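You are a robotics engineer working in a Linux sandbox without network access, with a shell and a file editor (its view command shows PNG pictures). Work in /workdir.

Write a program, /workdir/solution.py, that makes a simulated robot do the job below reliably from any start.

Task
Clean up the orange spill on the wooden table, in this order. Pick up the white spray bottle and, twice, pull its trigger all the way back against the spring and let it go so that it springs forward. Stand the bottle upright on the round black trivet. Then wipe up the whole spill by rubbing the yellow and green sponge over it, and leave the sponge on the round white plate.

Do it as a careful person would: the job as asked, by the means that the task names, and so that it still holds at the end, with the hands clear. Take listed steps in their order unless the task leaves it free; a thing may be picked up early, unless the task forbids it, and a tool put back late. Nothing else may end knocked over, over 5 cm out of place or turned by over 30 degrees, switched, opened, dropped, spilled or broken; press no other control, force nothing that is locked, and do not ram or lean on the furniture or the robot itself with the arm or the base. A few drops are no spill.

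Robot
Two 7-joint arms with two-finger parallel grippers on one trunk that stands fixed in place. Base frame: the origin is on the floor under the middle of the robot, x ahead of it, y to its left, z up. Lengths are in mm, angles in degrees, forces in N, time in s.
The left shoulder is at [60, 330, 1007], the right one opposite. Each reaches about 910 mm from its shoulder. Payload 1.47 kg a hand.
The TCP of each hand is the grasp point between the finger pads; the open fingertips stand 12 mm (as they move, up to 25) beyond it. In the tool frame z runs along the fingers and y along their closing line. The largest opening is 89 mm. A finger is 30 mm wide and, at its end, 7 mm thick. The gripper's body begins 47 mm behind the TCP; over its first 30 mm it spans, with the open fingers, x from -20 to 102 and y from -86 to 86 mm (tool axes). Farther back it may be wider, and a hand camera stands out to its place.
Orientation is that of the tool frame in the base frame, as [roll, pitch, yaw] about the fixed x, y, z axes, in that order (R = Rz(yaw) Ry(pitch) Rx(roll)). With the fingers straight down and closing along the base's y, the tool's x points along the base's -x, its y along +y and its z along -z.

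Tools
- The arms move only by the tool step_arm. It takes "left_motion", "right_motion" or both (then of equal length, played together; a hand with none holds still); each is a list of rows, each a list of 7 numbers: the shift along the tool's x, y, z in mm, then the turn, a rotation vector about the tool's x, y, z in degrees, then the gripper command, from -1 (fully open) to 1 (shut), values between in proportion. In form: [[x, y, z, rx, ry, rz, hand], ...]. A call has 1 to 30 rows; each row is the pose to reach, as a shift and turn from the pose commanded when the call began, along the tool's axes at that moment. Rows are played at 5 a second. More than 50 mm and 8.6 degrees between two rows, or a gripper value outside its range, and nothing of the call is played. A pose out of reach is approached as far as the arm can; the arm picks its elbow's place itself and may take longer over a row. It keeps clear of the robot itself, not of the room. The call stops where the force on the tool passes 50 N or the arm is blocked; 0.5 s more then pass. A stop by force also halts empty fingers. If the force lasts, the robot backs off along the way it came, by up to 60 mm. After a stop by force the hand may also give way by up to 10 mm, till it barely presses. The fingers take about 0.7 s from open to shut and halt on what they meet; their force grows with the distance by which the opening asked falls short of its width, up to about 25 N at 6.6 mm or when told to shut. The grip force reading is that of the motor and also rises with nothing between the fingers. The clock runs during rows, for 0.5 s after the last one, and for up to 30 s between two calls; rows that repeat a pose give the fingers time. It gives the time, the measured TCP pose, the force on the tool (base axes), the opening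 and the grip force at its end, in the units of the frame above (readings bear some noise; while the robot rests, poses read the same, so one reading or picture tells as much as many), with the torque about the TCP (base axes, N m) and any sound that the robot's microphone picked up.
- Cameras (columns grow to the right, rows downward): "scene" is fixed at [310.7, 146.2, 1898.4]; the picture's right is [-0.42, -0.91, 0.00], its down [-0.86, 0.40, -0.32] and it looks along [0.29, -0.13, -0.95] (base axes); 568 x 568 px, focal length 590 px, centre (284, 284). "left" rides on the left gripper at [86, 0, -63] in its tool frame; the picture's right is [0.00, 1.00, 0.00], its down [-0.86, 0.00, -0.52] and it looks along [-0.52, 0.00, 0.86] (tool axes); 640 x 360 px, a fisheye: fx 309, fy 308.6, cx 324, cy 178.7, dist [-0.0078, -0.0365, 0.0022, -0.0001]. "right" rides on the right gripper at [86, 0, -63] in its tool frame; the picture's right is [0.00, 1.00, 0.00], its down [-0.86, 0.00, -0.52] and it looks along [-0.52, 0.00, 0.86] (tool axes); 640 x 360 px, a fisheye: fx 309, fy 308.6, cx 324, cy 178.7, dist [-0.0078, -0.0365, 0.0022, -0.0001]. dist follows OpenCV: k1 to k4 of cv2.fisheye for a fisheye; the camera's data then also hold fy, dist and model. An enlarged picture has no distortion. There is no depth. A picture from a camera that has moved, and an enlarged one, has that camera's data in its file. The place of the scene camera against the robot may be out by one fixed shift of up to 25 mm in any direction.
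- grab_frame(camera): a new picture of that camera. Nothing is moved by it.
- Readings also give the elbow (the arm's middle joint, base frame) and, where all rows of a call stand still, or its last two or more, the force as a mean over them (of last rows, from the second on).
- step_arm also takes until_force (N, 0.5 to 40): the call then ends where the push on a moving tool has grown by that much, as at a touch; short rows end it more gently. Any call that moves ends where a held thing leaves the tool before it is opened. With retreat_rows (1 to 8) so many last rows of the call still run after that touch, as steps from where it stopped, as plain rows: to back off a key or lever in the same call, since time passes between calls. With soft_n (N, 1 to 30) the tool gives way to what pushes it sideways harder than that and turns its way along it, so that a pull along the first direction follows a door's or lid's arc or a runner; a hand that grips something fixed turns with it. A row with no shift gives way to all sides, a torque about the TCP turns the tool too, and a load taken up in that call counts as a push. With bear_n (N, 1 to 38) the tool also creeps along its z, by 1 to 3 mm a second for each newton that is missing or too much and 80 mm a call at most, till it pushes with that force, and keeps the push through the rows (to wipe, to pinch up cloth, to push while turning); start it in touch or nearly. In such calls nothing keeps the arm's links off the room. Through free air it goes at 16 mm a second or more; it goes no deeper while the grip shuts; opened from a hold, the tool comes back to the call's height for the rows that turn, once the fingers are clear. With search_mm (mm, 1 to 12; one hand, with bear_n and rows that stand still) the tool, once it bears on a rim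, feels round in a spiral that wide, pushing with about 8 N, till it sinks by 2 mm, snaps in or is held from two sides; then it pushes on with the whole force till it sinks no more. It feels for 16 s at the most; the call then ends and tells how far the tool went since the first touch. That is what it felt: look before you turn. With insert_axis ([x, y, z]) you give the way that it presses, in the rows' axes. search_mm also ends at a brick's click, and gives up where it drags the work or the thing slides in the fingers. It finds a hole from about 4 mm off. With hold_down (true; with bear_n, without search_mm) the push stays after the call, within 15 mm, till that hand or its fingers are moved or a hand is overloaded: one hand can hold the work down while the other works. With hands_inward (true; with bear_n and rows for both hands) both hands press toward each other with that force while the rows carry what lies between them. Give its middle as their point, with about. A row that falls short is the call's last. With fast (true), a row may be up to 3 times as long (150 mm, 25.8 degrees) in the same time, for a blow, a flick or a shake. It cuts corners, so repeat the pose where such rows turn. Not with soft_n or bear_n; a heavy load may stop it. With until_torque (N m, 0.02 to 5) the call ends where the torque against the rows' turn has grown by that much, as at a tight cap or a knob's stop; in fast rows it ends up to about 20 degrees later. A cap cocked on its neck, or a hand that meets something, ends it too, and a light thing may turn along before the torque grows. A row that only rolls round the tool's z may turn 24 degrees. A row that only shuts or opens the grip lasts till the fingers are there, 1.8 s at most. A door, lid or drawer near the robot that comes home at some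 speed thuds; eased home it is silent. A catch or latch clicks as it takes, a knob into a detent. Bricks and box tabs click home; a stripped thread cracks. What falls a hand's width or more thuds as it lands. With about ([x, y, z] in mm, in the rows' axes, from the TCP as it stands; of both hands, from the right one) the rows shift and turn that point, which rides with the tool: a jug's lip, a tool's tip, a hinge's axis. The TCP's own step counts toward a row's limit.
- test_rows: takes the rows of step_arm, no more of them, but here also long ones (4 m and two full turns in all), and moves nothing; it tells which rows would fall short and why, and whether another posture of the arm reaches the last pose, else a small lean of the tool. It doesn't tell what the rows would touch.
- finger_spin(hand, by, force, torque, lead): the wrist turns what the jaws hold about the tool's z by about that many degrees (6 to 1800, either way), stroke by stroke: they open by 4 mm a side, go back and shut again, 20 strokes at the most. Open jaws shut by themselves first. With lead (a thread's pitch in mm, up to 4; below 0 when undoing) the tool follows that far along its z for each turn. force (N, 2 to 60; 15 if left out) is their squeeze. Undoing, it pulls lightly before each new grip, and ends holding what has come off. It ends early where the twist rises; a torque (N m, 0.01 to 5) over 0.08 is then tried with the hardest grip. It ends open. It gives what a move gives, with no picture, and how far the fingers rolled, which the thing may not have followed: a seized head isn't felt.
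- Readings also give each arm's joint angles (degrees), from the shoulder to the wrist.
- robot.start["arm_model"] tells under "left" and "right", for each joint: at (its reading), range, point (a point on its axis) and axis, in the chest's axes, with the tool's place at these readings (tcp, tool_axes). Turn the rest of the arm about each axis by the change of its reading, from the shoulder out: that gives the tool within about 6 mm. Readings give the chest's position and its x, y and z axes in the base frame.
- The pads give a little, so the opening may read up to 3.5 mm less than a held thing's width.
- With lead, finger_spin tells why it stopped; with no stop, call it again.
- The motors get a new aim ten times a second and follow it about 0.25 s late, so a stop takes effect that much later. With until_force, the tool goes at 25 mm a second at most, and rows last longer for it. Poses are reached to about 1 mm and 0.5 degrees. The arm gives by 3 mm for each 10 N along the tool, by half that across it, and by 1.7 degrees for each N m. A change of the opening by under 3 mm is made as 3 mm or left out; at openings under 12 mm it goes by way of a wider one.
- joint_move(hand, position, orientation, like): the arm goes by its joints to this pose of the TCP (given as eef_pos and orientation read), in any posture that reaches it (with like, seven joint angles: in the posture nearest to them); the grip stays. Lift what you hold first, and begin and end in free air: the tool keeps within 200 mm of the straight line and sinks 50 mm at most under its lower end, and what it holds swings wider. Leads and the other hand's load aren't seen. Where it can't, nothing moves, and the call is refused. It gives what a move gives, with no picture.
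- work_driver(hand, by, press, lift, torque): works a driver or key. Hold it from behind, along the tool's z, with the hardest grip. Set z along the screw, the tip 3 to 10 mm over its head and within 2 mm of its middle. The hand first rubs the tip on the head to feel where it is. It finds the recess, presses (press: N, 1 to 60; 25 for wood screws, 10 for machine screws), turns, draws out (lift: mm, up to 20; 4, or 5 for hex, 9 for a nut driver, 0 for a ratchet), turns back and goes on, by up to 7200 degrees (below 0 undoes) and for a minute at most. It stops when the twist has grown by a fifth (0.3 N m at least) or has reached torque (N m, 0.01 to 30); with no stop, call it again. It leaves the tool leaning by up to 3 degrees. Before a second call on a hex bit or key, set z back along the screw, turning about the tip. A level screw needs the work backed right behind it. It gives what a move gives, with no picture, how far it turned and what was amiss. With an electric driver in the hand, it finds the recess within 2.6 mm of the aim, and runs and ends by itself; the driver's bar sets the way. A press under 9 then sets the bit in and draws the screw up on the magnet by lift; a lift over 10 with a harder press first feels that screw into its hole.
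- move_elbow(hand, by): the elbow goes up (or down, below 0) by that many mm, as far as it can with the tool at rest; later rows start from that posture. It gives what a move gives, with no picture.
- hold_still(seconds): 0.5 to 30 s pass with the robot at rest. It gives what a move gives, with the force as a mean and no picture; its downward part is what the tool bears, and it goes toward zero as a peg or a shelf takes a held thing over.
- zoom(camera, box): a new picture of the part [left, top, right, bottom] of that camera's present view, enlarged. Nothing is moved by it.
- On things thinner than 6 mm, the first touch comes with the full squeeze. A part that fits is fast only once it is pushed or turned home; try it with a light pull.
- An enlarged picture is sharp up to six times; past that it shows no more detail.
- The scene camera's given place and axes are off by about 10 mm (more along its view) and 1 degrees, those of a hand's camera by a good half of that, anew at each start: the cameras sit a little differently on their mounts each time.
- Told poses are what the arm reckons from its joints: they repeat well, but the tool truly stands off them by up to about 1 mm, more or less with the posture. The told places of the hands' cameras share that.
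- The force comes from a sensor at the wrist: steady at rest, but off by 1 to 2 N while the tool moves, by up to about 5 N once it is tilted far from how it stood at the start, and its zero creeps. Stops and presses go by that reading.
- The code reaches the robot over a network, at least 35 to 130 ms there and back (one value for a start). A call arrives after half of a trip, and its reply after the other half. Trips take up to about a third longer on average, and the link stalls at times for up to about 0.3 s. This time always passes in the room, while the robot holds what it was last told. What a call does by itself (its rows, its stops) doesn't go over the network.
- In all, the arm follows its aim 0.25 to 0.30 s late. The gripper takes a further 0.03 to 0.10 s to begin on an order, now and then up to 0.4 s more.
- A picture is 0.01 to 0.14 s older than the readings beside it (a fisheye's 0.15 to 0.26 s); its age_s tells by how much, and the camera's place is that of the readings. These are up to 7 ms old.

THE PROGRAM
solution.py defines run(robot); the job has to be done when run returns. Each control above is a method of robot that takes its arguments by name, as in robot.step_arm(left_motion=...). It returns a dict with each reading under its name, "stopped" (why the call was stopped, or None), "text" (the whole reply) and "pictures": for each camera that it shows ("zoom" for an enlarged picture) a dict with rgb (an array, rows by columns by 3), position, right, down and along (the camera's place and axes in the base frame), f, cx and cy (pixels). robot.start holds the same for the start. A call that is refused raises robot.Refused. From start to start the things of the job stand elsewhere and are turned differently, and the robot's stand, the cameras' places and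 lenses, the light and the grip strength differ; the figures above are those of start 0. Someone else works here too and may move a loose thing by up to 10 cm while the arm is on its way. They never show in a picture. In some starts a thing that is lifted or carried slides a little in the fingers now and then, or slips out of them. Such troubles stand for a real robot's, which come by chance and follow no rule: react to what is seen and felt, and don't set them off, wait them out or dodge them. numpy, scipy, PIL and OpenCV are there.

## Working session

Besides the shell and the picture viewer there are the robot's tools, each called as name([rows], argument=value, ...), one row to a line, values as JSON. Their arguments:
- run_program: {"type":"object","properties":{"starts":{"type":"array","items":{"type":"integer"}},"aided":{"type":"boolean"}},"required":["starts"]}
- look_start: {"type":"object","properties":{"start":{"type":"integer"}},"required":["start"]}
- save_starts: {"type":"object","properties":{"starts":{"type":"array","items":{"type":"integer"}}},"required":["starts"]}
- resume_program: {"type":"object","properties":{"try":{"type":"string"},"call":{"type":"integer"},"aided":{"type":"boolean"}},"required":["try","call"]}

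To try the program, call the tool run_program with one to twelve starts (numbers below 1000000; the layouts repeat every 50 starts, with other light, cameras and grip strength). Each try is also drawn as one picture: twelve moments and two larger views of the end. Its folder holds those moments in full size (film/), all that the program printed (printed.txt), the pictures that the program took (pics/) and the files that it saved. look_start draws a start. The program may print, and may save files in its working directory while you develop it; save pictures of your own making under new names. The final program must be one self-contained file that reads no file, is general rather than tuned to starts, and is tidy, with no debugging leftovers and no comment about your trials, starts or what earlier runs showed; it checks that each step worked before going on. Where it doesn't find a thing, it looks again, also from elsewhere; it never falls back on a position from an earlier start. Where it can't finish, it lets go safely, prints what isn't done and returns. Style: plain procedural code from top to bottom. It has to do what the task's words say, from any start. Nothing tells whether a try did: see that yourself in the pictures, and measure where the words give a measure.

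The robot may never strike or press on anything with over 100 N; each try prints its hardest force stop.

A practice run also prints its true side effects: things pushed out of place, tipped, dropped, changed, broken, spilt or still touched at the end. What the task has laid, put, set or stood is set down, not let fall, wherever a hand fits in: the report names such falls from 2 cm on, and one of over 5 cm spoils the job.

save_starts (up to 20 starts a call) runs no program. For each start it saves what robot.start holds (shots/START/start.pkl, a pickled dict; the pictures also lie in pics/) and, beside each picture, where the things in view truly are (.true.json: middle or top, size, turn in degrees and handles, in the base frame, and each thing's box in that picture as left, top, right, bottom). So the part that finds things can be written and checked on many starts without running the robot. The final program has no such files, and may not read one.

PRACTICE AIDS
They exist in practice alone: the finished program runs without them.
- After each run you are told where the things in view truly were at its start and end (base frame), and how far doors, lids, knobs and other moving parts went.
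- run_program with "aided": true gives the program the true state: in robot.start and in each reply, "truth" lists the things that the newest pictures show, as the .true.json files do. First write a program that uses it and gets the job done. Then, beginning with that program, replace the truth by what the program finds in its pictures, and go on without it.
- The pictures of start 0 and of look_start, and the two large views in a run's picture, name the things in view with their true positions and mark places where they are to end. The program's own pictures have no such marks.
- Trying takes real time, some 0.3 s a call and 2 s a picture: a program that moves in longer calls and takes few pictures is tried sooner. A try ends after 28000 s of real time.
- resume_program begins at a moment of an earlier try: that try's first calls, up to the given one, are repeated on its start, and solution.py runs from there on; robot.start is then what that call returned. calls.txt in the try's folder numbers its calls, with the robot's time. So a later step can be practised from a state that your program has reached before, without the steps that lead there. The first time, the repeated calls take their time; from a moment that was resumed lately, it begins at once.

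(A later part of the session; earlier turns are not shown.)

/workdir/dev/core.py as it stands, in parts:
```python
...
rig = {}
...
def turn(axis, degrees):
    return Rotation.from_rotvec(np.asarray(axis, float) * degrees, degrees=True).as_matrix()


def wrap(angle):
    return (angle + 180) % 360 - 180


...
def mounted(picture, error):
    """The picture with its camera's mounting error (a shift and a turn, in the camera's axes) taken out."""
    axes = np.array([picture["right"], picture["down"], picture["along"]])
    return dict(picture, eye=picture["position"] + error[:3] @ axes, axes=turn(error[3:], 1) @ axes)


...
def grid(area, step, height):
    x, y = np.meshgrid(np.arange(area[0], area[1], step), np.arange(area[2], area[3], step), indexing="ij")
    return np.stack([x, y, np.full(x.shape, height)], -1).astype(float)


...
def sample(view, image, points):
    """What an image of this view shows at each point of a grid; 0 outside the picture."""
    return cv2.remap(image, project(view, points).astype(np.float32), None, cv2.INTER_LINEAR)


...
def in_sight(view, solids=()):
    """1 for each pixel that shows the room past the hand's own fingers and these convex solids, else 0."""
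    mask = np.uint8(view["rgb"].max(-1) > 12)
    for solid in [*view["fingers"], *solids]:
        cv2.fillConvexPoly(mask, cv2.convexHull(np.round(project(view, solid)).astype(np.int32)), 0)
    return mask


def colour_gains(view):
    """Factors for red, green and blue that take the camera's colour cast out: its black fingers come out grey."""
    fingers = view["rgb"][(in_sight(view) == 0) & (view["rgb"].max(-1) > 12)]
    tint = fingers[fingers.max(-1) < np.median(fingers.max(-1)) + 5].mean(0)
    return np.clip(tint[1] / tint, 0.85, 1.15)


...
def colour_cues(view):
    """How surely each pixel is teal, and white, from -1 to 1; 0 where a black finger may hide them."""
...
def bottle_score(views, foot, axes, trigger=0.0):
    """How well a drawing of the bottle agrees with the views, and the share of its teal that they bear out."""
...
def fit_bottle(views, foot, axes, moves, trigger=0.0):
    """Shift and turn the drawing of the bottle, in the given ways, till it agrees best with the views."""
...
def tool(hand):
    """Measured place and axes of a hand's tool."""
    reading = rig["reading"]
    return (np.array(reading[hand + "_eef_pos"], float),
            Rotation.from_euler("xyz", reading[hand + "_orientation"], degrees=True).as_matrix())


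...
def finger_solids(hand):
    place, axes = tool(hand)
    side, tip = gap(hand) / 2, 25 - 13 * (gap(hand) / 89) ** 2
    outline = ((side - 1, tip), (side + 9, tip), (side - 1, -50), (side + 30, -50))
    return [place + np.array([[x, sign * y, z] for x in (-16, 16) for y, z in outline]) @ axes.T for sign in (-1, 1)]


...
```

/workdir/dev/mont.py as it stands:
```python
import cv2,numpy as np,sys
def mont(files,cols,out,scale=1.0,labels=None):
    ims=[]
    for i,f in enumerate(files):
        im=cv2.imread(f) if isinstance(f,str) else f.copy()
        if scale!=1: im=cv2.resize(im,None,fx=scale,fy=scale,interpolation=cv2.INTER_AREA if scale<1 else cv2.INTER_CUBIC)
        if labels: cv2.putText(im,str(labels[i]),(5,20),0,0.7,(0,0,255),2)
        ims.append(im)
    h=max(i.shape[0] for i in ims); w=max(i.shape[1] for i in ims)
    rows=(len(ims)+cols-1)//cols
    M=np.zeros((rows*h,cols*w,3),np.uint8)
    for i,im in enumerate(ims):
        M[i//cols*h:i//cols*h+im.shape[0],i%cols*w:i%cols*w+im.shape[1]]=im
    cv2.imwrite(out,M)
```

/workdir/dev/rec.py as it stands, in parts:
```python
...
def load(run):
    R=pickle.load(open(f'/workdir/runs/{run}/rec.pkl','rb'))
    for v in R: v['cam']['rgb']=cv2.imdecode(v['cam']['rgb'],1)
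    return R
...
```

View /tmp/m.png

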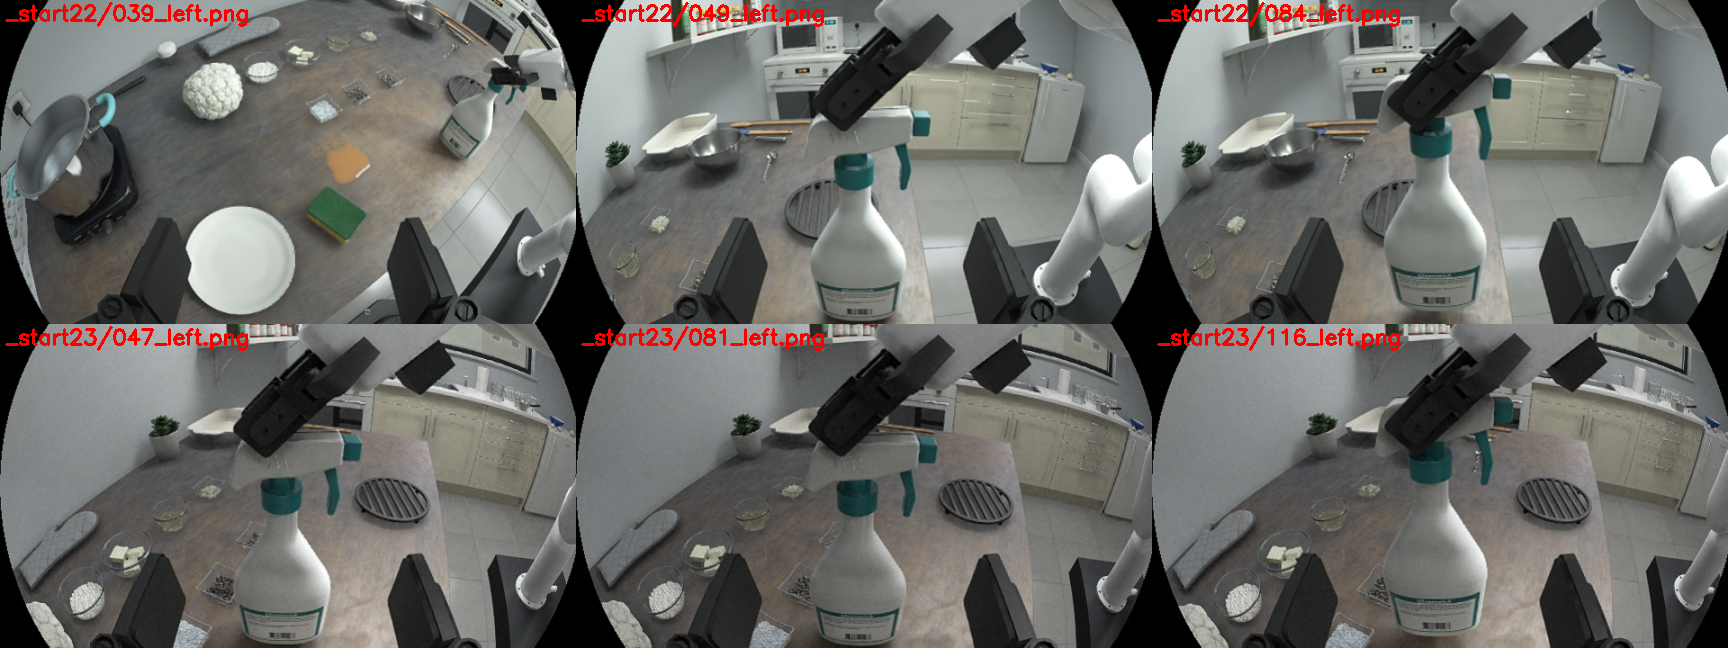

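run_program(starts=[32,33,34,35,36,37,38,39,40,41,42,43])

```text
start 32: the program ran to its end; ended at 159 s after 120 calls; force stops 0; side effects: none; picture: runs/030_start32/film.png
truly, at the start (base frame, mm): spray bottle middle [604.0, -10.0, 995.0], turned 13.0 degrees; spray bottle trigger middle [568.0, -18.0, 1085.0], turned to -0.0 degrees (shut 0.0, open 20.0); trivet middle [520.0, -234.0, 869.0], turned 120.0 degrees; sponge middle [463.0, 136.0, 876.0]; side plate middle [593.0, 379.0, 870.0], turned -64.0 degrees
truly, at the end (base frame, mm): spray bottle middle [522.0, -236.0, 1013.0], turned 21.0 degrees; spray bottle trigger middle [488.0, -249.0, 1103.0], turned to -0.0 degrees (shut 0.0, open 20.0); trivet middle [520.0, -234.0, 869.0], turned 120.0 degrees; sponge middle [592.0, 377.0, 882.0]; side plate middle [593.0, 379.0, 870.0], turned -64.0 degrees
truly, parts that move: spray bottle trigger turns from 0 (shut) to 20 (open) degrees: -0 at the start, -0 to 20 on the way, -0 at the end; hot plate dial turns from 0 (shut) to -240 (open) degrees: -0 at the start, -0 to -0 on the way, -0 at the end
Done: two pulls, bottle on the trivet, spill wiped up, sponge on the plate.

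start 33: the program ran to its end; ended at 166 s after 119 calls; force stops 0; side effects: none; picture: runs/030_start33/film.png
truly, at the start (base frame, mm): spray bottle middle [464.0, -184.0, 995.0], turned -62.0 degrees; spray bottle trigger middle [446.0, -152.0, 1085.0], turned to -0.0 degrees (shut 0.0, open 20.0); trivet middle [531.0, -434.0, 869.0], turned -134.0 degrees; sponge middle [448.0, 27.0, 876.0]; side plate middle [600.0, 268.0, 870.0], turned 103.0 degrees
truly, at the end (base frame, mm): spray bottle middle [533.0, -435.0, 1013.0], turned -2.0 degrees; spray bottle trigger middle [497.0, -433.0, 1103.0], turned to -0.0 degrees (shut 0.0, open 20.0); trivet middle [531.0, -434.0, 869.0], turned -134.0 degrees; sponge middle [598.0, 267.0, 882.0]; side plate middle [600.0, 268.0, 870.0], turned 103.0 degrees
truly, parts that move: spray bottle trigger turns from 0 (shut) to 20 (open) degrees: -0 at the start, -0 to 20 on the way, -0 at the end; hot plate dial turns from 0 (shut) to -240 (open) degrees: -0 at the start, -0 to -0 on the way, -0 at the end
Done: two pulls, bottle on the trivet, spill wiped up, sponge on the plate.

start 34: the program ran to its end; ended at 165 s after 120 calls; force stops 0; side effects: none; picture: runs/030_start34/film.png
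truly, at the start (base frame, mm): spray bottle middle [622.0, -84.0, 995.0], turned -36.0 degrees; spray bottle trigger middle [592.0, -62.0, 1085.0], turned to -0.0 degrees (shut 0.0, open 20.0); trivet middle [598.0, -393.0, 869.0], turned -54.0 degrees; sponge middle [557.0, 109.0, 876.0]; side plate middle [640.0, 364.0, 870.0], turned 20.0 degrees
truly, at the end (base frame, mm): spray bottle middle [601.0, -394.0, 1013.0], turned 3.0 degrees; spray bottle trigger middle [564.0, -396.0, 1103.0], turned to -0.0 degrees (shut 0.0, open 20.0); trivet middle [598.0, -393.0, 869.0], turned -54.0 degrees; sponge middle [639.0, 365.0, 882.0]; side plate middle [640.0, 364.0, 870.0], turned 20.0 degrees
truly, parts that move: spray bottle trigger turns from 0 (shut) to 20 (open) degrees: -0 at the start, -0 to 20 on the way, -0 at the end; hot plate dial turns from 0 (shut) to -240 (open) degrees: -0 at the start, -0 to -0 on the way, -0 at the end
Done: two pulls, bottle on the trivet, spill wiped up, sponge on the plate.

start 35: the program ran to its end; ended at 169 s after 120 calls; force stops 0; side effects: none; picture: runs/030_start35/film.png
truly, at the start (base frame, mm): spray bottle middle [544.0, -171.0, 995.0], turned -165.0 degrees; spray bottle trigger middle [580.0, -162.0, 1085.0], turned to -0.0 degrees (shut 0.0, open 20.0); trivet middle [593.0, -482.0, 869.0], turned -34.0 degrees; sponge middle [519.0, -16.0, 876.0]; side plate middle [704.0, 171.0, 870.0], turned 84.0 degrees
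truly, at the end (base frame, mm): spray bottle middle [598.0, -483.0, 1013.0], turned 174.0 degrees; spray bottle trigger middle [634.0, -487.0, 1103.0], turned to -0.0 degrees (shut 0.0, open 20.0); trivet middle [593.0, -482.0, 869.0], turned -34.0 degrees; sponge middle [703.0, 170.0, 882.0]; side plate middle [704.0, 171.0, 870.0], turned 84.0 degrees
truly, parts that move: spray bottle trigger turns from 0 (shut) to 20 (open) degrees: -0 at the start, -0 to 20 on the way, -0 at the end; hot plate dial turns from 0 (shut) to -240 (open) degrees: -0 at the start, -0 to -0 on the way, -0 at the end
Done: two pulls, bottle on the trivet, spill wiped up, sponge on the plate.

start 36: the program ran to its end; ended at 170 s after 120 calls; force stops 0; side effects: none; picture: runs/030_start36/film.png
truly, at the start (base frame, mm): spray bottle middle [625.0, -129.0, 995.0], turned -5.0 degrees; spray bottle trigger middle [589.0, -126.0, 1085.0], turned to -0.0 degrees (shut 0.0, open 20.0); trivet middle [668.0, -359.0, 869.0], turned -104.0 degrees; sponge middle [556.0, -5.0, 876.0]; side plate middle [623.0, 286.0, 870.0], turned 173.0 degrees
truly, at the end (base frame, mm): spray bottle middle [670.0, -361.0, 1013.0], turned 7.0 degrees; spray bottle trigger middle [633.0, -366.0, 1103.0], turned to -0.0 degrees (shut 0.0, open 20.0); trivet middle [668.0, -359.0, 869.0], turned -104.0 degrees; sponge middle [624.0, 286.0, 882.0]; side plate middle [623.0, 286.0, 870.0], turned 173.0 degrees
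truly, parts that move: spray bottle trigger turns from 0 (shut) to 20 (open) degrees: -0 at the start, -0 to 20 on the way, -0 at the end; hot plate dial turns from 0 (shut) to -240 (open) degrees: -0 at the start, -0 to -0 on the way, -0 at the end
Done: two pulls, bottle on the trivet, spill wiped up, sponge on the plate.

start 37: the program ran to its end; ended at 164 s after 119 calls; force stops 0; side effects: none; picture: runs/030_start37/film.png
truly, at the start (base frame, mm): spray bottle middle [562.0, -157.0, 995.0], turned 130.0 degrees; spray bottle trigger middle [585.0, -185.0, 1085.0], turned to -0.0 degrees (shut 0.0, open 20.0); trivet middle [581.0, -422.0, 869.0], turned 172.0 degrees; sponge middle [491.0, 113.0, 876.0]; side plate middle [757.0, 293.0, 870.0], turned -12.0 degrees
truly, at the end (base frame, mm): spray bottle middle [585.0, -421.0, 1013.0], turned 180.0 degrees; spray bottle trigger middle [622.0, -421.0, 1103.0], turned to -0.0 degrees (shut 0.0, open 20.0); trivet middle [581.0, -422.0, 869.0], turned 172.0 degrees; sponge middle [757.0, 293.0, 882.0]; side plate middle [757.0, 293.0, 870.0], turned -12.0 degrees
truly, parts that move: spray bottle trigger turns from 0 (shut) to 20 (open) degrees: -0 at the start, -0 to 20 on the way, -0 at the end; hot plate dial turns from 0 (shut) to -240 (open) degrees: -0 at the start, -0 to -0 on the way, -0 at the end
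Done: two pulls, bottle on the trivet, spill wiped up, sponge on the plate.

start 38: the program ran to its end; ended at 159 s after 119 calls; force stops 0; side effects: none; picture: runs/030_start38/film.png
truly, at the start (base frame, mm): spray bottle middle [529.0, -39.0, 995.0], turned -5.0 degrees; spray bottle trigger middle [492.0, -35.0, 1085.0], turned to -0.0 degrees (shut 0.0, open 20.0); trivet middle [572.0, -328.0, 869.0], turned 118.0 degrees; sponge middle [520.0, 58.0, 876.0]; side plate middle [608.0, 295.0, 870.0], turned 113.0 degrees
truly, at the end (base frame, mm): spray bottle middle [574.0, -327.0, 1013.0], turned 10.0 degrees; spray bottle trigger middle [538.0, -333.0, 1103.0], turned to -0.0 degrees (shut 0.0, open 20.0); trivet middle [572.0, -328.0, 869.0], turned 118.0 degrees; sponge middle [604.0, 295.0, 882.0]; side plate middle [608.0, 295.0, 870.0], turned 113.0 degrees
truly, parts that move: spray bottle trigger turns from 0 (shut) to 20 (open) degrees: -0 at the start, -0 to 20 on the way, -0 at the end; hot plate dial turns from 0 (shut) to -240 (open) degrees: -0 at the start, -0 to -0 on the way, -0 at the end
Done: two pulls, bottle on the trivet, spill wiped up, sponge on the plate.

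start 39: the program ran to its end; ended at 164 s after 122 calls; force stops 0; side effects: none; picture: runs/030_start39/film.png
truly, at the start (base frame, mm): spray bottle middle [454.0, -85.0, 995.0], turned -151.0 degrees; spray bottle trigger middle [486.0, -67.0, 1085.0], turned to -0.0 degrees (shut 0.0, open 20.0); trivet middle [515.0, -287.0, 869.0], turned 68.0 degrees; sponge middle [484.0, 120.0, 876.0]; side plate middle [568.0, 336.0, 870.0], turned 11.0 degrees
truly, at the end (base frame, mm): spray bottle middle [522.0, -286.0, 1013.0], turned -165.0 degrees; spray bottle trigger middle [558.0, -277.0, 1103.0], turned to -0.0 degrees (shut 0.0, open 20.0); trivet middle [515.0, -287.0, 869.0], turned 68.0 degrees; sponge middle [568.0, 334.0, 882.0]; side plate middle [568.0, 336.0, 870.0], turned 11.0 degrees
truly, parts that move: spray bottle trigger turns from 0 (shut) to 20 (open) degrees: -0 at the start, -0 to 20 on the way, -0 at the end; hot plate dial turns from 0 (shut) to -240 (open) degrees: -0 at the start, -0 to -0 on the way, -0 at the end
Done: two pulls, bottle on the trivet, spill wiped up, sponge on the plate.

start 40: the program ran to its end; ended at 167 s after 120 calls; force stops 0; side effects: none; picture: runs/030_start40/film.png
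truly, at the start (base frame, mm): spray bottle middle [621.0, -197.0, 995.0], turned -59.0 degrees; spray bottle trigger middle [602.0, -166.0, 1085.0], turned to -0.0 degrees (shut 0.0, open 20.0); trivet middle [547.0, -447.0, 869.0], turned -129.0 degrees; sponge middle [495.0, -21.0, 876.0]; side plate middle [626.0, 274.0, 870.0], turned -71.0 degrees
truly, at the end (base frame, mm): spray bottle middle [545.0, -447.0, 1013.0], turned -3.0 degrees; spray bottle trigger middle [509.0, -445.0, 1103.0], turned to -0.0 degrees (shut 0.0, open 20.0); trivet middle [547.0, -447.0, 869.0], turned -129.0 degrees; sponge middle [626.0, 274.0, 882.0]; side plate middle [626.0, 274.0, 870.0], turned -71.0 degrees
truly, parts that move: spray bottle trigger turns from 0 (shut) to 20 (open) degrees: -0 at the start, -0 to 20 on the way, -0 at the end; hot plate dial turns from 0 (shut) to -240 (open) degrees: -0 at the start, -0 to -0 on the way, -0 at the end
Done: two pulls, bottle on the trivet, spill wiped up, sponge on the plate.

start 41: the program ran to its end; ended at 171 s after 119 calls; force stops 0; side effects: none; picture: runs/030_start41/film.png
truly, at the start (base frame, mm): spray bottle middle [643.0, -46.0, 995.0], turned 70.0 degrees; spray bottle trigger middle [631.0, -81.0, 1085.0], turned to -0.0 degrees (shut 0.0, open 20.0); trivet middle [534.0, -257.0, 869.0], turned 24.0 degrees; sponge middle [472.0, 34.0, 876.0]; side plate middle [688.0, 284.0, 870.0], turned -106.0 degrees
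truly, at the end (base frame, mm): spray bottle middle [536.0, -260.0, 1013.0], turned 19.0 degrees; spray bottle trigger middle [502.0, -272.0, 1103.0], turned to -0.0 degrees (shut 0.0, open 20.0); trivet middle [534.0, -257.0, 869.0], turned 24.0 degrees; sponge middle [687.0, 283.0, 882.0]; side plate middle [688.0, 284.0, 870.0], turned -106.0 degrees
truly, parts that move: spray bottle trigger turns from 0 (shut) to 20 (open) degrees: -0 at the start, -0 to 20 on the way, -0 at the end; hot plate dial turns from 0 (shut) to -240 (open) degrees: -0 at the start, -0 to -0 on the way, -0 at the end
Done: two pulls, bottle on the trivet, spill wiped up, sponge on the plate.

start 42: the program ran to its end; ended at 208 s after 201 calls; force stops 0; side effects: sponge was laid on the spill, not wiped over it; picture: runs/030_start42/film.png
truly, at the start (base frame, mm): spray bottle middle [534.0, -63.0, 995.0], turned 107.0 degrees; spray bottle trigger middle [545.0, -98.0, 1085.0], turned to -0.0 degrees (shut 0.0, open 20.0); trivet middle [559.0, -379.0, 869.0], turned -179.0 degrees; sponge middle [517.0, 84.0, 876.0]; side plate middle [649.0, 273.0, 870.0], turned -83.0 degrees
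truly, at the end (base frame, mm): spray bottle middle [534.0, -63.0, 995.0], turned 107.0 degrees; spray bottle trigger middle [545.0, -98.0, 1085.0], turned to -0.0 degrees (shut 0.0, open 20.0); trivet middle [559.0, -379.0, 869.0], turned -179.0 degrees; sponge middle [517.0, 84.0, 876.0]; side plate middle [649.0, 273.0, 870.0], turned -83.0 degrees
truly, parts that move: spray bottle trigger turns from 0 (shut) to 20 (open) degrees: -0 at the start, -0 to -0 on the way, -0 at the end
Stopped because the bottle keeps getting away. Not done: pull the trigger twice; stand the bottle on the trivet; wipe up the spill; leave the sponge on the plate

start 43: the program ran to its end; ended at 164 s after 119 calls; force stops 0; side effects: none; picture: runs/030_start43/film.png
truly, at the start (base frame, mm): spray bottle middle [505.0, -100.0, 995.0], turned 7.0 degrees; spray bottle trigger middle [469.0, -105.0, 1085.0], turned to -0.0 degrees (shut 0.0, open 20.0); trivet middle [535.0, -310.0, 869.0], turned -152.0 degrees; sponge middle [530.0, 65.0, 876.0]; side plate middle [625.0, 311.0, 870.0], turned -110.0 degrees
truly, at the end (base frame, mm): spray bottle middle [536.0, -311.0, 1013.0], turned 12.0 degrees; spray bottle trigger middle [500.0, -319.0, 1103.0], turned to -0.0 degrees (shut 0.0, open 20.0); trivet middle [535.0, -310.0, 869.0], turned -152.0 degrees; sponge middle [626.0, 311.0, 882.0]; side plate middle [625.0, 311.0, 870.0], turned -110.0 degrees
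truly, parts that move: spray bottle trigger turns from 0 (shut) to 20 (open) degrees: -0 at the start, -0 to 20 on the way, -0 at the end; hot plate dial turns from 0 (shut) to -240 (open) degrees: -0 at the start, -0 to -0 on the way, -0 at the end
Done: two pulls, bottle on the trivet, spill wiped up, sponge on the plate.
```

View /workdir/runs/030_start42/film.png

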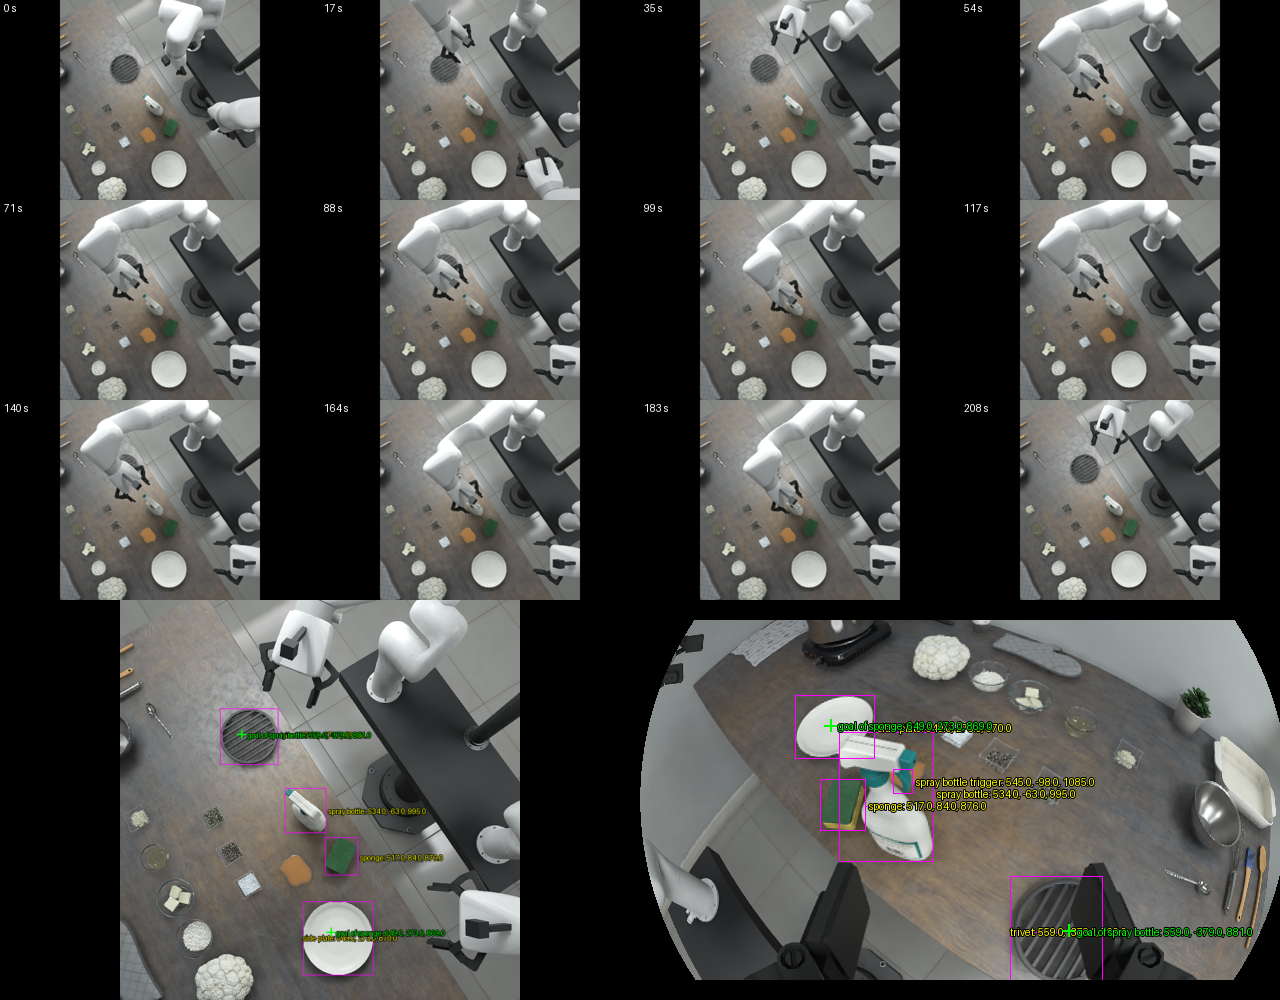

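```bash
cd /workdir && sed -n 18,62p runs/030_start42/calls.txt | tr '\n' ';'; ls runs/030_start42/pics | grep png | head -40 | tr '\n' ' '; cat dev/mk.sh; ls dev; cat dev/harness.py
```

```text
18 24.3 s hold_still;19 24.4 s grab_frame;20 24.5 s grab_frame;21 35.2 s step_arm;22 38.1 s step_arm;23 39.1 s hold_still;24 39.2 s grab_frame;25 39.4 s grab_frame;26 41.6 s step_arm;27 42.7 s hold_still;28 42.8 s grab_frame;29 42.9 s grab_frame;30 45.8 s step_arm;31 46.9 s hold_still;32 47.0 s grab_frame;33 47.1 s grab_frame;34 48.5 s step_arm;35 50.3 s step_arm;36 51.4 s hold_still;37 51.5 s grab_frame;38 51.6 s grab_frame;39 54.3 s step_arm;40 55.1 s step_arm;41 56.2 s hold_still;42 56.3 s grab_frame;43 56.4 s grab_frame;44 58.7 s step_arm;45 59.8 s hold_still;46 59.9 s grab_frame;47 60.0 s grab_frame;48 62.7 s step_arm;49 63.8 s hold_still;50 63.9 s grab_frame;51 64.0 s grab_frame;52 65.4 s step_arm;53 67.2 s step_arm;54 68.3 s hold_still;55 68.4 s grab_frame;56 68.5 s grab_frame;57 71.0 s step_arm;58 71.8 s step_arm;59 72.9 s hold_still;60 73.0 s grab_frame;61 73.1 s grab_frame;62 75.3 s step_arm;000_left.png 000_right.png 000_scene.png 009_left.png 010_right.png 014_left.png 015_right.png 018_left.png 019_right.png 023_left.png 024_right.png 029_left.png 030_right.png 034_left.png 035_right.png 039_left.png 040_right.png 044_left.png 045_right.png 050_left.png 051_right.png 055_left.png 056_right.png 059_left.png 060_right.png 065_left.png 066_right.png 071_left.png 072_right.png 076_left.png 077_right.png 080_left.png 081_right.png 086_left.png 087_right.png 092_left.png 093_right.png 097_left.png 098_right.png 101_left.png cd /workdir; cat dev/core.py "$@" dev/harness.py > solution.py; python -c "import solution"
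aided1.py
aided2_body.py
b1.py
b2.py
b3.py
bottle.py
c1.py
c2.py
c3.py
c4.py
cal.pkl
core.py
core_v1.py
core_v2.py
ed.py
ends.py
f1.py
f2.py
flat.py
harness.py
joints.py
k1.py
kin.py
l1.py
l2.py
lib.py
m1.png
m2.png
mk.sh
mont.py
moved.py
p1.py
rec.py
rect.py
s1.py
sum.py
t1.py
t2.py
t3.py
t4.py
t5.py
t6.py
t7.py
t8.py
t9.py
v1.py
v2.py
vision.py
w1.py
w2.py
w3.py
w4.py
w5.py
x_drop.py
x_moved.py
x_raise.py
x_topple.py
x_topple2.py
x_topple3.py

# ======== development harness
import sys, pickle, time, traceback, functools
REC = []; LOG = []; NOW = {"call": 0, "truth": {}, "depth": 0}
def _fmt(x):
    if isinstance(x, dict):
        if "foot" in x: return "bottle(foot %s yaw %.0f lean %.1f m %.2f s %.0f)" % (np.round(x["foot"], 1), bearing(x["axes"][:, 0]), x.get("lean", 0), x.get("match", 0), x.get("score", 0))
        if "points" in x: return "spill(%s n %d size %s lvl %.2f)" % (x["points"].mean(0).round(), len(x["points"]), np.ptp(x["points"], axis=0), x["level"])
        if "rgb" in x: return "view"
        return "{" + " ".join(f"{k}:{_fmt(v)}" for k, v in x.items()) + "}"
    if isinstance(x, np.ndarray): return str(np.round(x, 1).tolist()) if x.size < 8 else "n=%d" % len(x)
    if isinstance(x, (list, tuple)): return "[" + " ".join(map(_fmt, x)) + "]"
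    if isinstance(x, float): return "%.2f" % x
    return str(x)
def _trace(name, enter=False):
    f = globals()[name]
    @functools.wraps(f)
    def g(*a, **k):
        if enter: print(" " * NOW["depth"] + ">", name, "call", NOW["call"])
        NOW["depth"] += 1
        try: out = f(*a, **k)
        finally: NOW["depth"] -= 1
        extra = ""
        if name == "check_hold": extra = " rel %s truth %s" % (_fmt((tool("right")[0] - held_bottle()[0]) @ held_bottle()[1] - GRIP_POINT), _tr("spray bottle"))
        if name == "find_bottle": extra = " truth " + _tr("spray bottle")
        if name == "find_trivet": extra = " truth " + _tr("trivet")
        if name == "find_plate": extra = " truth " + _tr("side plate")
        if name == "find_sponge": extra = " truth " + _tr("sponge")
        if name == "trigger_angle": extra = " gap %s truth %s" % (gap("left"), NOW["truth"].get("spray bottle trigger", {}).get("now"))
        if name == "calibrate": out_s = _fmt(rig["mount"]) + " %.1f" % rig["table"] if out else "None"
        else: out_s = _fmt(out)
        print(" " * NOW["depth"] + "<", name, out_s, extra, NOW.pop("score", ""))
        return out
    globals()[name] = g
def _tr(n):
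    t = NOW["truth"].get(n)
    return "-" if not t else "%s %s %s" % (t["centre"], (t["yaw"] + 360) % 360 - 180 if "yaw" in t else "", t.get("tilt", ""))
_best_cell = best_cell
def best_cell(cells, score, least, last=None):
    b = _best_cell(cells, score, -9, last)
    NOW["score"] = "score %.2f/%.2f" % (score[np.all(cells == b, -1)].max(), least); return _best_cell(cells, score, least, last)
for _n in "calibrate find_bottle find_trivet find_plate find_sponge find_spill spill_left check_hold trigger_angle holds_sponge lower".split(): _trace(_n)
for _n in "pick_up_bottle put_bottle_back pull_trigger stand_on_trivet pick_up_sponge rub lay_on_plate put_sponge_back survey let_go raise_bottle".split():
    if _n in globals(): _trace(_n, True)
class _Robot:
    def __init__(self, robot): self._r = robot; self.start = robot.start; self.Refused = robot.Refused
    def __getattr__(self, name):
        def call(**k):
            NOW["call"] += 1
            r = getattr(self._r, name)(**k)
            for t in r.get("truth") or []: NOW["truth"][t["name"]] = t
            if name == "grab_frame":
                c = dict(r["pictures"][k["camera"]]); c["rgb"] = cv2.imencode(".png", c["rgb"])[1]
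                REC.append(dict(tag=sys._getframe(2).f_code.co_name, call=NOW["call"], name=k["camera"], cam=c, truth=r.get("truth") or [], r={a: b for a, b in rig["reading"].items() if a not in ("pictures", "truth", "arm_model")}))
            if name in ("step_arm", "joint_move"):
                for h in HANDS:
                    if h + "_motion" in k or k.get("hand") == h:
                        rig["reading"] = r
                        print(" " * NOW["depth"] + "  .%d t%.0f %s %s %s j%s F%s gap %s/%s %s %s" % (NOW["call"], r["t"], name[0], h[0], np.round(pose_of(h)).astype(int).tolist(), np.round(r[h + "_joint angles"]).astype(int).tolist(), r[h + "_force"], r[h + "_finger_gap"], r[h + "_finger_force"], "STOP " + r["stopped"][:90] if r["stopped"] else "", r.get("sound", "")))
            return r
        return call
_run = globals().get("dev_run", run)
def run(robot):
    old = sys.stdout
    sys.stdout = open("log.txt", "w", buffering=1)
    try: _run(_Robot(robot))
    except Exception:
        traceback.print_exc(file=sys.stdout); raise
    finally:
        sys.stdout = old
        pickle.dump(REC, open("rec.pkl", "wb")); pickle.dump({k: rig[k] for k in ("mount", "table")}, open("cal.pkl", "wb"))
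        print(open("log.txt").read().strip().split("\n")[-1])
```

```bash
cd /workdir && python - <<'E'
import sys; sys.path.insert(0,'dev')
from mont import mont
a='runs/030_start42/pics/'
f=[a+'034_left.png',a+'035_right.png',a+'039_left.png',a+'040_right.png']
mont(f,2,'/tmp/m.png',1.3,[x[-13:] for x in f])
E
sh dev/mk.sh
```

```text
(no output)
```

View /tmp/m.png

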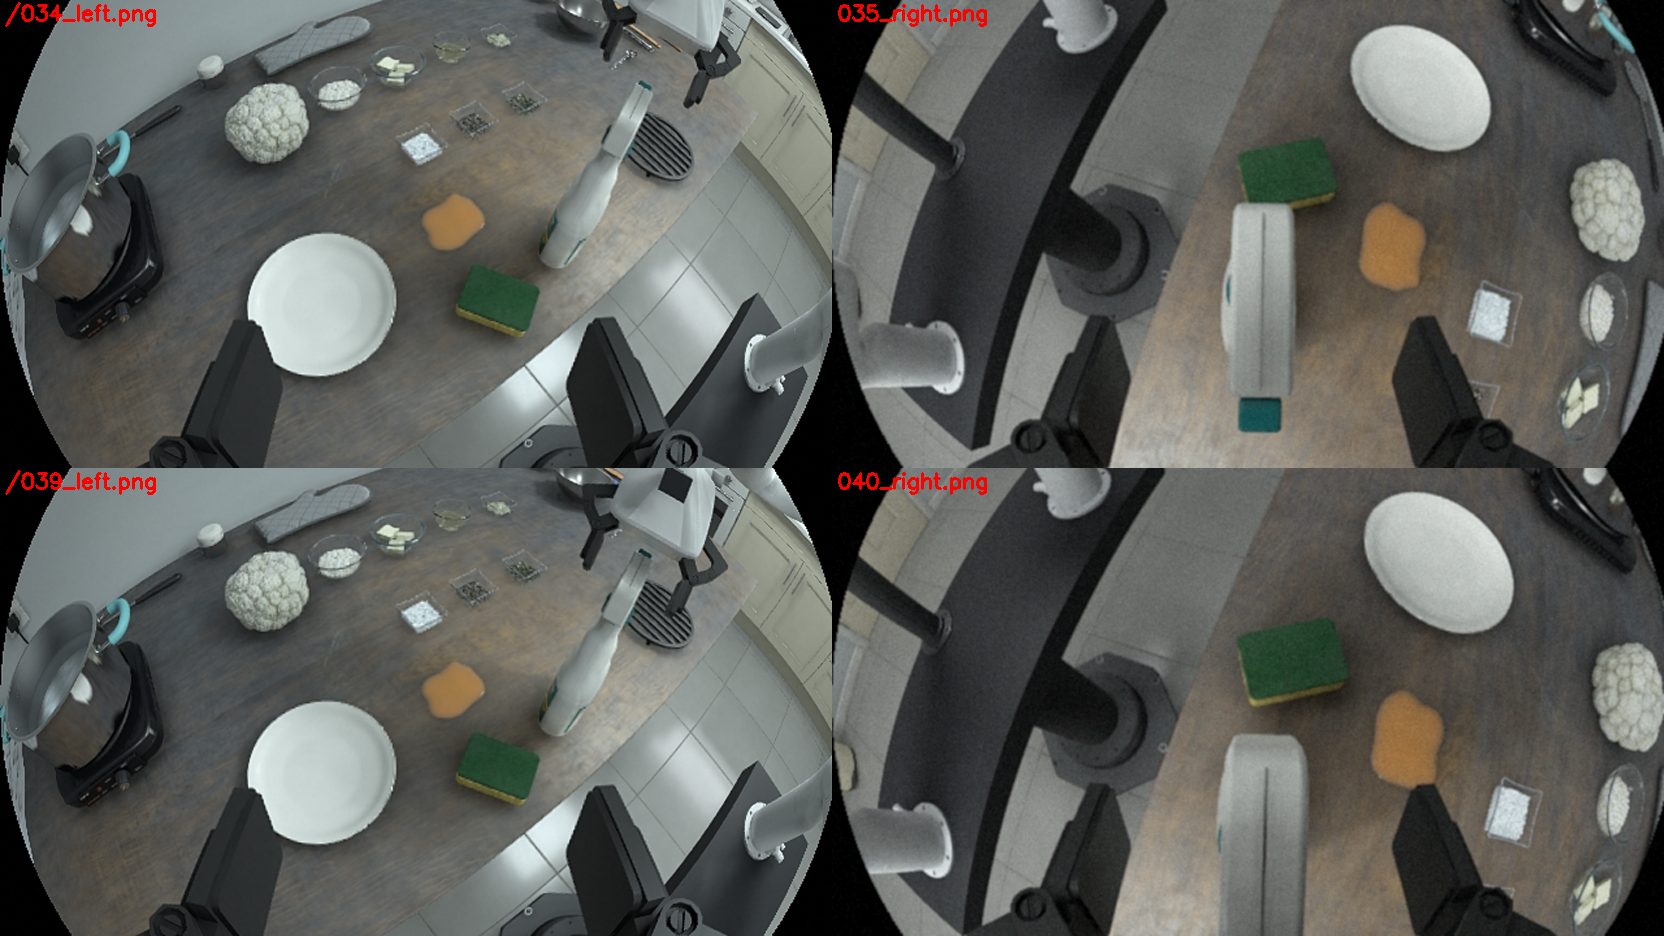

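run_program(starts=[42], aided=true)

```text
start 42: the program ran to its end; ended at 211 s after 201 calls; force stops 0; side effects: sponge was laid on the spill, not wiped over it; picture: runs/031_start42/film.png
truly, at the start (base frame, mm): spray bottle middle [534.0, -63.0, 995.0], turned 107.0 degrees; spray bottle trigger middle [545.0, -98.0, 1085.0], turned to -0.0 degrees (shut 0.0, open 20.0); trivet middle [559.0, -379.0, 869.0], turned -179.0 degrees; sponge middle [517.0, 84.0, 876.0]; side plate middle [649.0, 273.0, 870.0], turned -83.0 degrees
truly, at the end (base frame, mm): spray bottle middle [534.0, -63.0, 995.0], turned 107.0 degrees; spray bottle trigger middle [545.0, -98.0, 1085.0], turned to -0.0 degrees (shut 0.0, open 20.0); trivet middle [559.0, -379.0, 869.0], turned -179.0 degrees; sponge middle [517.0, 84.0, 876.0]; side plate middle [649.0, 273.0, 870.0], turned -83.0 degrees
truly, parts that move: spray bottle trigger turns from 0 (shut) to 20 (open) degrees: -0 at the start, -0 to -0 on the way, -0 at the end
Stopped because the bottle keeps getting away. Not done: pull the trigger twice; stand the bottle on the trivet; wipe up the spill; leave the sponge on the plate
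```

```bash
cd /workdir && cp dev/core.py solution.py && cat dev/rec.py | head -40; grep -n "find_bottle" runs/031_start42/log.txt | head -8 | cut -c1-200; ls runs/*/rec.pkl | wc -l; ls runs | sed 's/_start.*//' | sort | uniq -c | tr '\n' ' '; cat dev/ed.py
```

```text
import pickle,cv2,numpy as np,glob
def load(run):
    R=pickle.load(open(f'/workdir/runs/{run}/rec.pkl','rb'))
    for v in R: v['cam']['rgb']=cv2.imdecode(v['cam']['rgb'],1)
    return R
def tr(v,name):
    for t in v['truth']:
        if t['name']==name: return t
19:< find_bottle bottle(foot [533.5 -60.2 861.3] yaw -73 lean 0.0 m 0.81 s 5755)  truth [534.0, -63.0, 995.0] -73.0 0 
24: < find_bottle bottle(foot [532.  -60.5 861.3] yaw -71 lean 0.0 m 0.78 s 1134)  truth [534.0, -63.0, 995.0] -73.0 0 
26: < find_bottle bottle(foot [532.3 -60.4 861.3] yaw -71 lean 0.0 m 0.82 s 1614)  truth [534.0, -63.0, 995.0] -73.0 0 
31:< find_bottle bottle(foot [532.2 -60.3 861.3] yaw -71 lean 0.0 m 0.77 s 1066)  truth [534.0, -63.0, 995.0] -73.0 0 
36: < find_bottle bottle(foot [532.8 -60.7 861.3] yaw -72 lean 0.0 m 0.75 s 1117)  truth [534.0, -63.0, 995.0] -73.0 0 
38: < find_bottle bottle(foot [532.5 -60.5 861.3] yaw -72 lean 0.0 m 0.83 s 1640)  truth [534.0, -63.0, 995.0] -73.0 0 
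43:< find_bottle bottle(foot [532.5 -60.2 861.3] yaw -71 lean 0.0 m 0.73 s 1053)  truth [534.0, -63.0, 995.0] -73.0 0 
48: < find_bottle bottle(foot [532.2 -60.8 861.3] yaw -71 lean 0.0 m 0.76 s 1124)  truth [534.0, -63.0, 995.0] -73.0 0 
117
      1 002       1 003       1 004       8 005       8 006       2 007       9 008       1 009       2 010      12 011      12 012      12 013      12 014       6 015       8 016       1 017       1 018      10 019       1 020       1 021       1 022       1 023       1 024       8 025       6 026       6 027       4 028      12 029      12 030       1 031 def edit(*pairs, f='/workdir/dev/core.py'):
    s=open(f).read()
    for a,b in pairs:
        assert s.count(a)==1,(s.count(a),a)
        s=s.replace(a,b)
    open(f,'w').write(s)
def func(name,new,f='/workdir/dev/core.py'):
    import re
    s=open(f).read(); i=s.index('\ndef %s('%name)+1; m=re.search(r'\n\n\n',s[i:]); j=i+m.start() if m else len(s.rstrip())
    open(f,'w').write(s[:i]+new.strip('\n')+s[j:] if new else s[:i]+s[j+3:])
```

```bash
cd /workdir && grep -h "< find_bottle bottle" runs/0{1[2-9],2*}_*/log.txt 2>/dev/null | python -c "
import sys,re,numpy as np
m=[(float(re.search(r' m ([\d.]+)',l).group(1)),float(re.search(r' s (-?[\d.]+)',l).group(1)),float(re.search(r'lean ([\d.]+)',l).group(1))) for l in sys.stdin]
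m=np.array(m); u=m[m[:,2]<20]
print(len(u), np.percentile(u[:,0],[0,1,2,5,10,50]), np.percentile(u[:,1],[0,1,5,50]))
"; grep -c "< find_bottle None" runs/*/log.txt | grep -v ':0'
```

```text
422 [0.51  0.61  0.66  0.7   0.711 0.8  ] [-561.    438.29  793.75 1679.  ]
runs/012_start59/log.txt:3
runs/012_start64/log.txt:3
runs/012_start65/log.txt:1
runs/012_start66/log.txt:1
runs/012_start68/log.txt:3
runs/013_start101/log.txt:1
runs/013_start109/log.txt:3
runs/017_start162/log.txt:2
```

```bash
cd /workdir && cat > dev/g1.py <<'E'
import sys,pickle,glob,numpy as np,cv2
sys.path.insert(0,'dev')
import core as C, rec
from scipy.spatial.transform import Rotation
def views_of(run):
    R=rec.load(run); cal=pickle.load(open(f'runs/{run}/cal.pkl','rb')); C.rig.update(cal); gains={}; out=[]
    for v in R:
        h=v['name']; C.rig['reading']=v['r']
        view=C.mounted(dict(v['cam'],hand=h,fingers=C.finger_solids(h)),cal['mount'][h])
        g=gains.setdefault(h,C.colour_gains(view))
        view=dict(view,rgb=np.uint8(np.clip(view['rgb']*g+0.5,0,255)))
        out.append((v,view))
    return out
if __name__=='__main__':
    for d in sorted(glob.glob('runs/*/rec.pkl')):
        run=d.split('/')[1]
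        if int(run[:3])<14: continue
        try: V=views_of(run)
        except Exception as e: print(run,'ERR',e); continue
        for k,(v,view) in enumerate(V):
            if v['tag']!='pick_up_bottle' or v['name']!='right': continue
            t=rec.tr(v,'spray bottle') or rec.tr(V[k-1][0],'spray bottle')
            if not t or t.get('tilt',0)>5: continue
            foot=np.array(t['centre'])-[0,0,135]; axes=C.turn(C.UP,t['yaw']+180)
            C.rig['reading']=v['r']; place,ax=C.tool('right')
            dist=np.linalg.norm(place-foot-C.GRIP_POINT)
            if dist>20: continue
            m=C.bottle_score([V[k-1][1],view],foot,axes)
            cue=C.colour_cues(view)[...,C.WHITE]
            on=foot+C.grid((-20,41,-6,7),3,269)@axes.T
            side=[foot+C.grid((-20,41,s*30-4,s*30+5),3,269)@axes.T for s in (-1,1)]
            seen=C.sample(view,C.in_sight(view),on)>0
            print(run,v['call'],'yaw %4d'%C.wrap(t['yaw']+180),'teal %.2f'%m[1],'white %.2f'%C.sample(view,cue,on)[seen].mean(),'seen %.2f'%seen.mean(),'sides',[round(float(C.sample(view,cue,s).mean()),2) for s in side])
E
python dev/g1.py 2>&1 | awk '{print}' > /tmp/g1.txt; wc -l /tmp/g1.txt; grep ERR /tmp/g1.txt | head -3; sort -k6,6n /tmp/g1.txt | head -24; echo; sort -k8,8n /tmp/g1.txt | head -12
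```

```text
88 /tmp/g1.txt
031_start42 123 yaw  -73 teal 0.08 white 0.81 seen 0.67 sides [0.47, -0.68]
031_start42 141 yaw  -73 teal 0.08 white 0.88 seen 0.67 sides [0.43, -0.66]
031_start42 51 yaw  -73 teal 0.08 white 0.96 seen 0.67 sides [0.51, -0.69]
031_start42 105 yaw  -73 teal 0.09 white 0.88 seen 0.67 sides [0.45, -0.68]
031_start42 177 yaw  -73 teal 0.09 white 0.89 seen 0.67 sides [0.49, -0.65]
031_start42 195 yaw  -73 teal 0.09 white 0.84 seen 0.67 sides [0.47, -0.66]
031_start42 69 yaw  -73 teal 0.09 white 0.91 seen 0.67 sides [0.49, -0.7]
031_start42 159 yaw  -73 teal 0.10 white 0.90 seen 0.67 sides [0.51, -0.65]
031_start42 33 yaw  -73 teal 0.11 white 0.90 seen 0.67 sides [0.48, -0.67]
031_start42 87 yaw  -73 teal 0.12 white 0.87 seen 0.67 sides [0.5, -0.65]
027_start216 33 yaw -157 teal 0.33 white 0.14 seen 0.67 sides [-0.28, 0.46]
016_start166 86 yaw -168 teal 0.35 white 0.41 seen 0.71 sides [-0.47, 0.19]
016_start166 33 yaw -157 teal 0.39 white 0.12 seen 0.71 sides [-0.4, 0.37]
016_start168 95 yaw -150 teal 0.41 white 0.49 seen 0.67 sides [-0.38, 0.52]
027_start218 98 yaw  -90 teal 0.48 white 0.93 seen 0.71 sides [0.07, -0.63]
019_start200 33 yaw -119 teal 0.49 white 0.76 seen 0.57 sides [-0.27, 0.15]
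026_start206 33 yaw  160 teal 0.49 white 1.00 seen 0.52 sides [-0.28, -0.06]
025_start200 33 yaw -119 teal 0.50 white 0.77 seen 0.52 sides [-0.24, 0.17]
026_start200 33 yaw -119 teal 0.50 white 0.75 seen 0.57 sides [-0.28, 0.17]
014_start116 33 yaw -157 teal 0.51 white 0.24 seen 0.67 sides [-0.47, 0.4]
025_start206 33 yaw  160 teal 0.51 white 1.00 seen 0.52 sides [-0.37, -0.03]
027_start218 33 yaw -118 teal 0.52 white 0.75 seen 0.71 sides [-0.27, 0.0]
019_start206 33 yaw  160 teal 0.54 white 1.00 seen 0.52 sides [-0.39, 0.04]
016_start165 33 yaw   42 teal 0.55 white 0.85 seen 1.00 sides [-0.09, -0.7]

016_start166 33 yaw -157 teal 0.39 white 0.12 seen 0.71 sides [-0.4, 0.37]
027_start216 33 yaw -157 teal 0.33 white 0.14 seen 0.67 sides [-0.28, 0.46]
014_start116 33 yaw -157 teal 0.51 white 0.24 seen 0.67 sides [-0.47, 0.4]
016_start166 86 yaw -168 teal 0.35 white 0.41 seen 0.71 sides [-0.47, 0.19]
014_start151 34 yaw  -86 teal 0.60 white 0.46 seen 0.83 sides [-0.36, -0.56]
019_start204 33 yaw   40 teal 0.77 white 0.46 seen 0.95 sides [-0.4, -1.0]
025_start204 33 yaw   40 teal 0.78 white 0.46 seen 0.95 sides [-0.4, -1.0]
016_start168 95 yaw -150 teal 0.41 white 0.49 seen 0.67 sides [-0.38, 0.52]
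014_start152 33 yaw  -98 teal 0.62 white 0.52 seen 0.72 sides [-0.34, -0.31]
025_start204 58 yaw   45 teal 0.76 white 0.53 seen 0.96 sides [-0.21, -0.99]
028_start211 34 yaw -101 teal 0.61 white 0.55 seen 0.76 sides [-0.01, -0.11]
014_start152 54 yaw -109 teal 0.60 white 0.58 seen 0.71 sides [-0.47, -0.2]
```

```bash
cd /workdir && cat > dev/g2.py <<'E'
import sys,pickle,glob,numpy as np,cv2
sys.path.insert(0,'dev')
import core as C, rec
from g1 import views_of
from multiprocessing import Pool
def job(run):
    out=[]
    V=views_of(run); rng=np.random.default_rng(1)
    for k,(v,view) in enumerate(V):
        if v['tag']!='pick_up_bottle' or v['name']!='right': continue
        t=rec.tr(v,'spray bottle') or rec.tr(V[k-1][0],'spray bottle')
        if not t or t.get('tilt',0)>5: continue
        foot=np.array(t['centre'])-[0,0,135]; axes=C.turn(C.UP,t['yaw']+180)
        C.rig['reading']=v['r']; place,ax=C.tool('right')
        if np.linalg.norm(place-foot-C.GRIP_POINT)>20: continue
        foot[2]+=C.rig['table']-860
        b=C.fit_bottle([V[k-3][1],V[k-2][1]],foot,axes,C.ON_FOOT)
        vs=[V[k-1][1],view]
        good=[C.bottle_score([x],b['foot'],b['axes'])[0] for x in vs]
        bad=[]
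        for r in (20,30,50,100):
            for a in range(0,360,45):
                f=b['foot']+C.turn(C.UP,a)@[r,0,0]
                bad.append([C.bottle_score([x],f,b['axes'])[0] for x in vs])
        out.append((run,v['call'],C.wrap(t['yaw']+180),good,np.array(bad).reshape(4,8,2)))
    return out
if __name__=='__main__':
    runs=[d.split('/')[1] for d in sorted(glob.glob('runs/*/rec.pkl')) if int(d.split('/')[1][:3])>=14]
    R=sum(Pool(4).map(job,runs),[])
    pickle.dump(R,open('/tmp/g2.pkl','wb'))
    G=np.array([r[3] for r in R]); B=np.array([r[4] for r in R])
    print('good left',np.percentile(G[:,0],[0,2,10,50]).round(),'right',np.percentile(G[:,1],[0,2,10,50]).round(),'sum',np.percentile(G.sum(1),[0,2,10,50]).round())
    for i,r in enumerate((20,30,50,100)):
        b=B[:,i]; print(r,'accept: both>0 %.2f'%(b.min(-1)>0).mean(),'left>0 %.2f'%(b[...,0]>0).mean(),'right>0 %.2f'%(b[...,1]>0).mean(),'sum>0 %.2f'%(b.sum(-1)>0).mean())
    for r in sorted(R,key=lambda r:min(r[3]))[:10]: print(r[:3],np.round(r[3]))
E
nproc; time python dev/g2.py
```

```text
2
good left [ 85. 151. 192. 376.] right [ 320.  484.  824. 1897.] sum [ 604.  806. 1105. 2171.]
20 accept: both>0 0.16 left>0 0.34 right>0 0.24 sum>0 0.23
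30 accept: both>0 0.07 left>0 0.13 right>0 0.13 sum>0 0.10
50 accept: both>0 0.04 left>0 0.04 right>0 0.09 sum>0 0.06
100 accept: both>0 0.03 left>0 0.05 right>0 0.22 sum>0 0.09
('015_start160', 42, -38.0) [  85. 2463.]
('028_start210', 33, -38.0) [  99. 2574.]
('015_start155', 42, -16.0) [ 169. 2785.]
('026_start205', 33, -16.0) [ 177. 2754.]
('031_start42', 141, -73.0) [183. 907.]
('031_start42', 123, -73.0) [183. 907.]
('031_start42', 33, -73.0) [191. 939.]
('031_start42', 51, -73.0) [191. 930.]
('019_start205', 33, -16.0) [ 191. 2739.]
('031_start42', 177, -73.0) [192. 916.]
real	0m57.242s
user	1m46.469s
sys	0m2.934s
```

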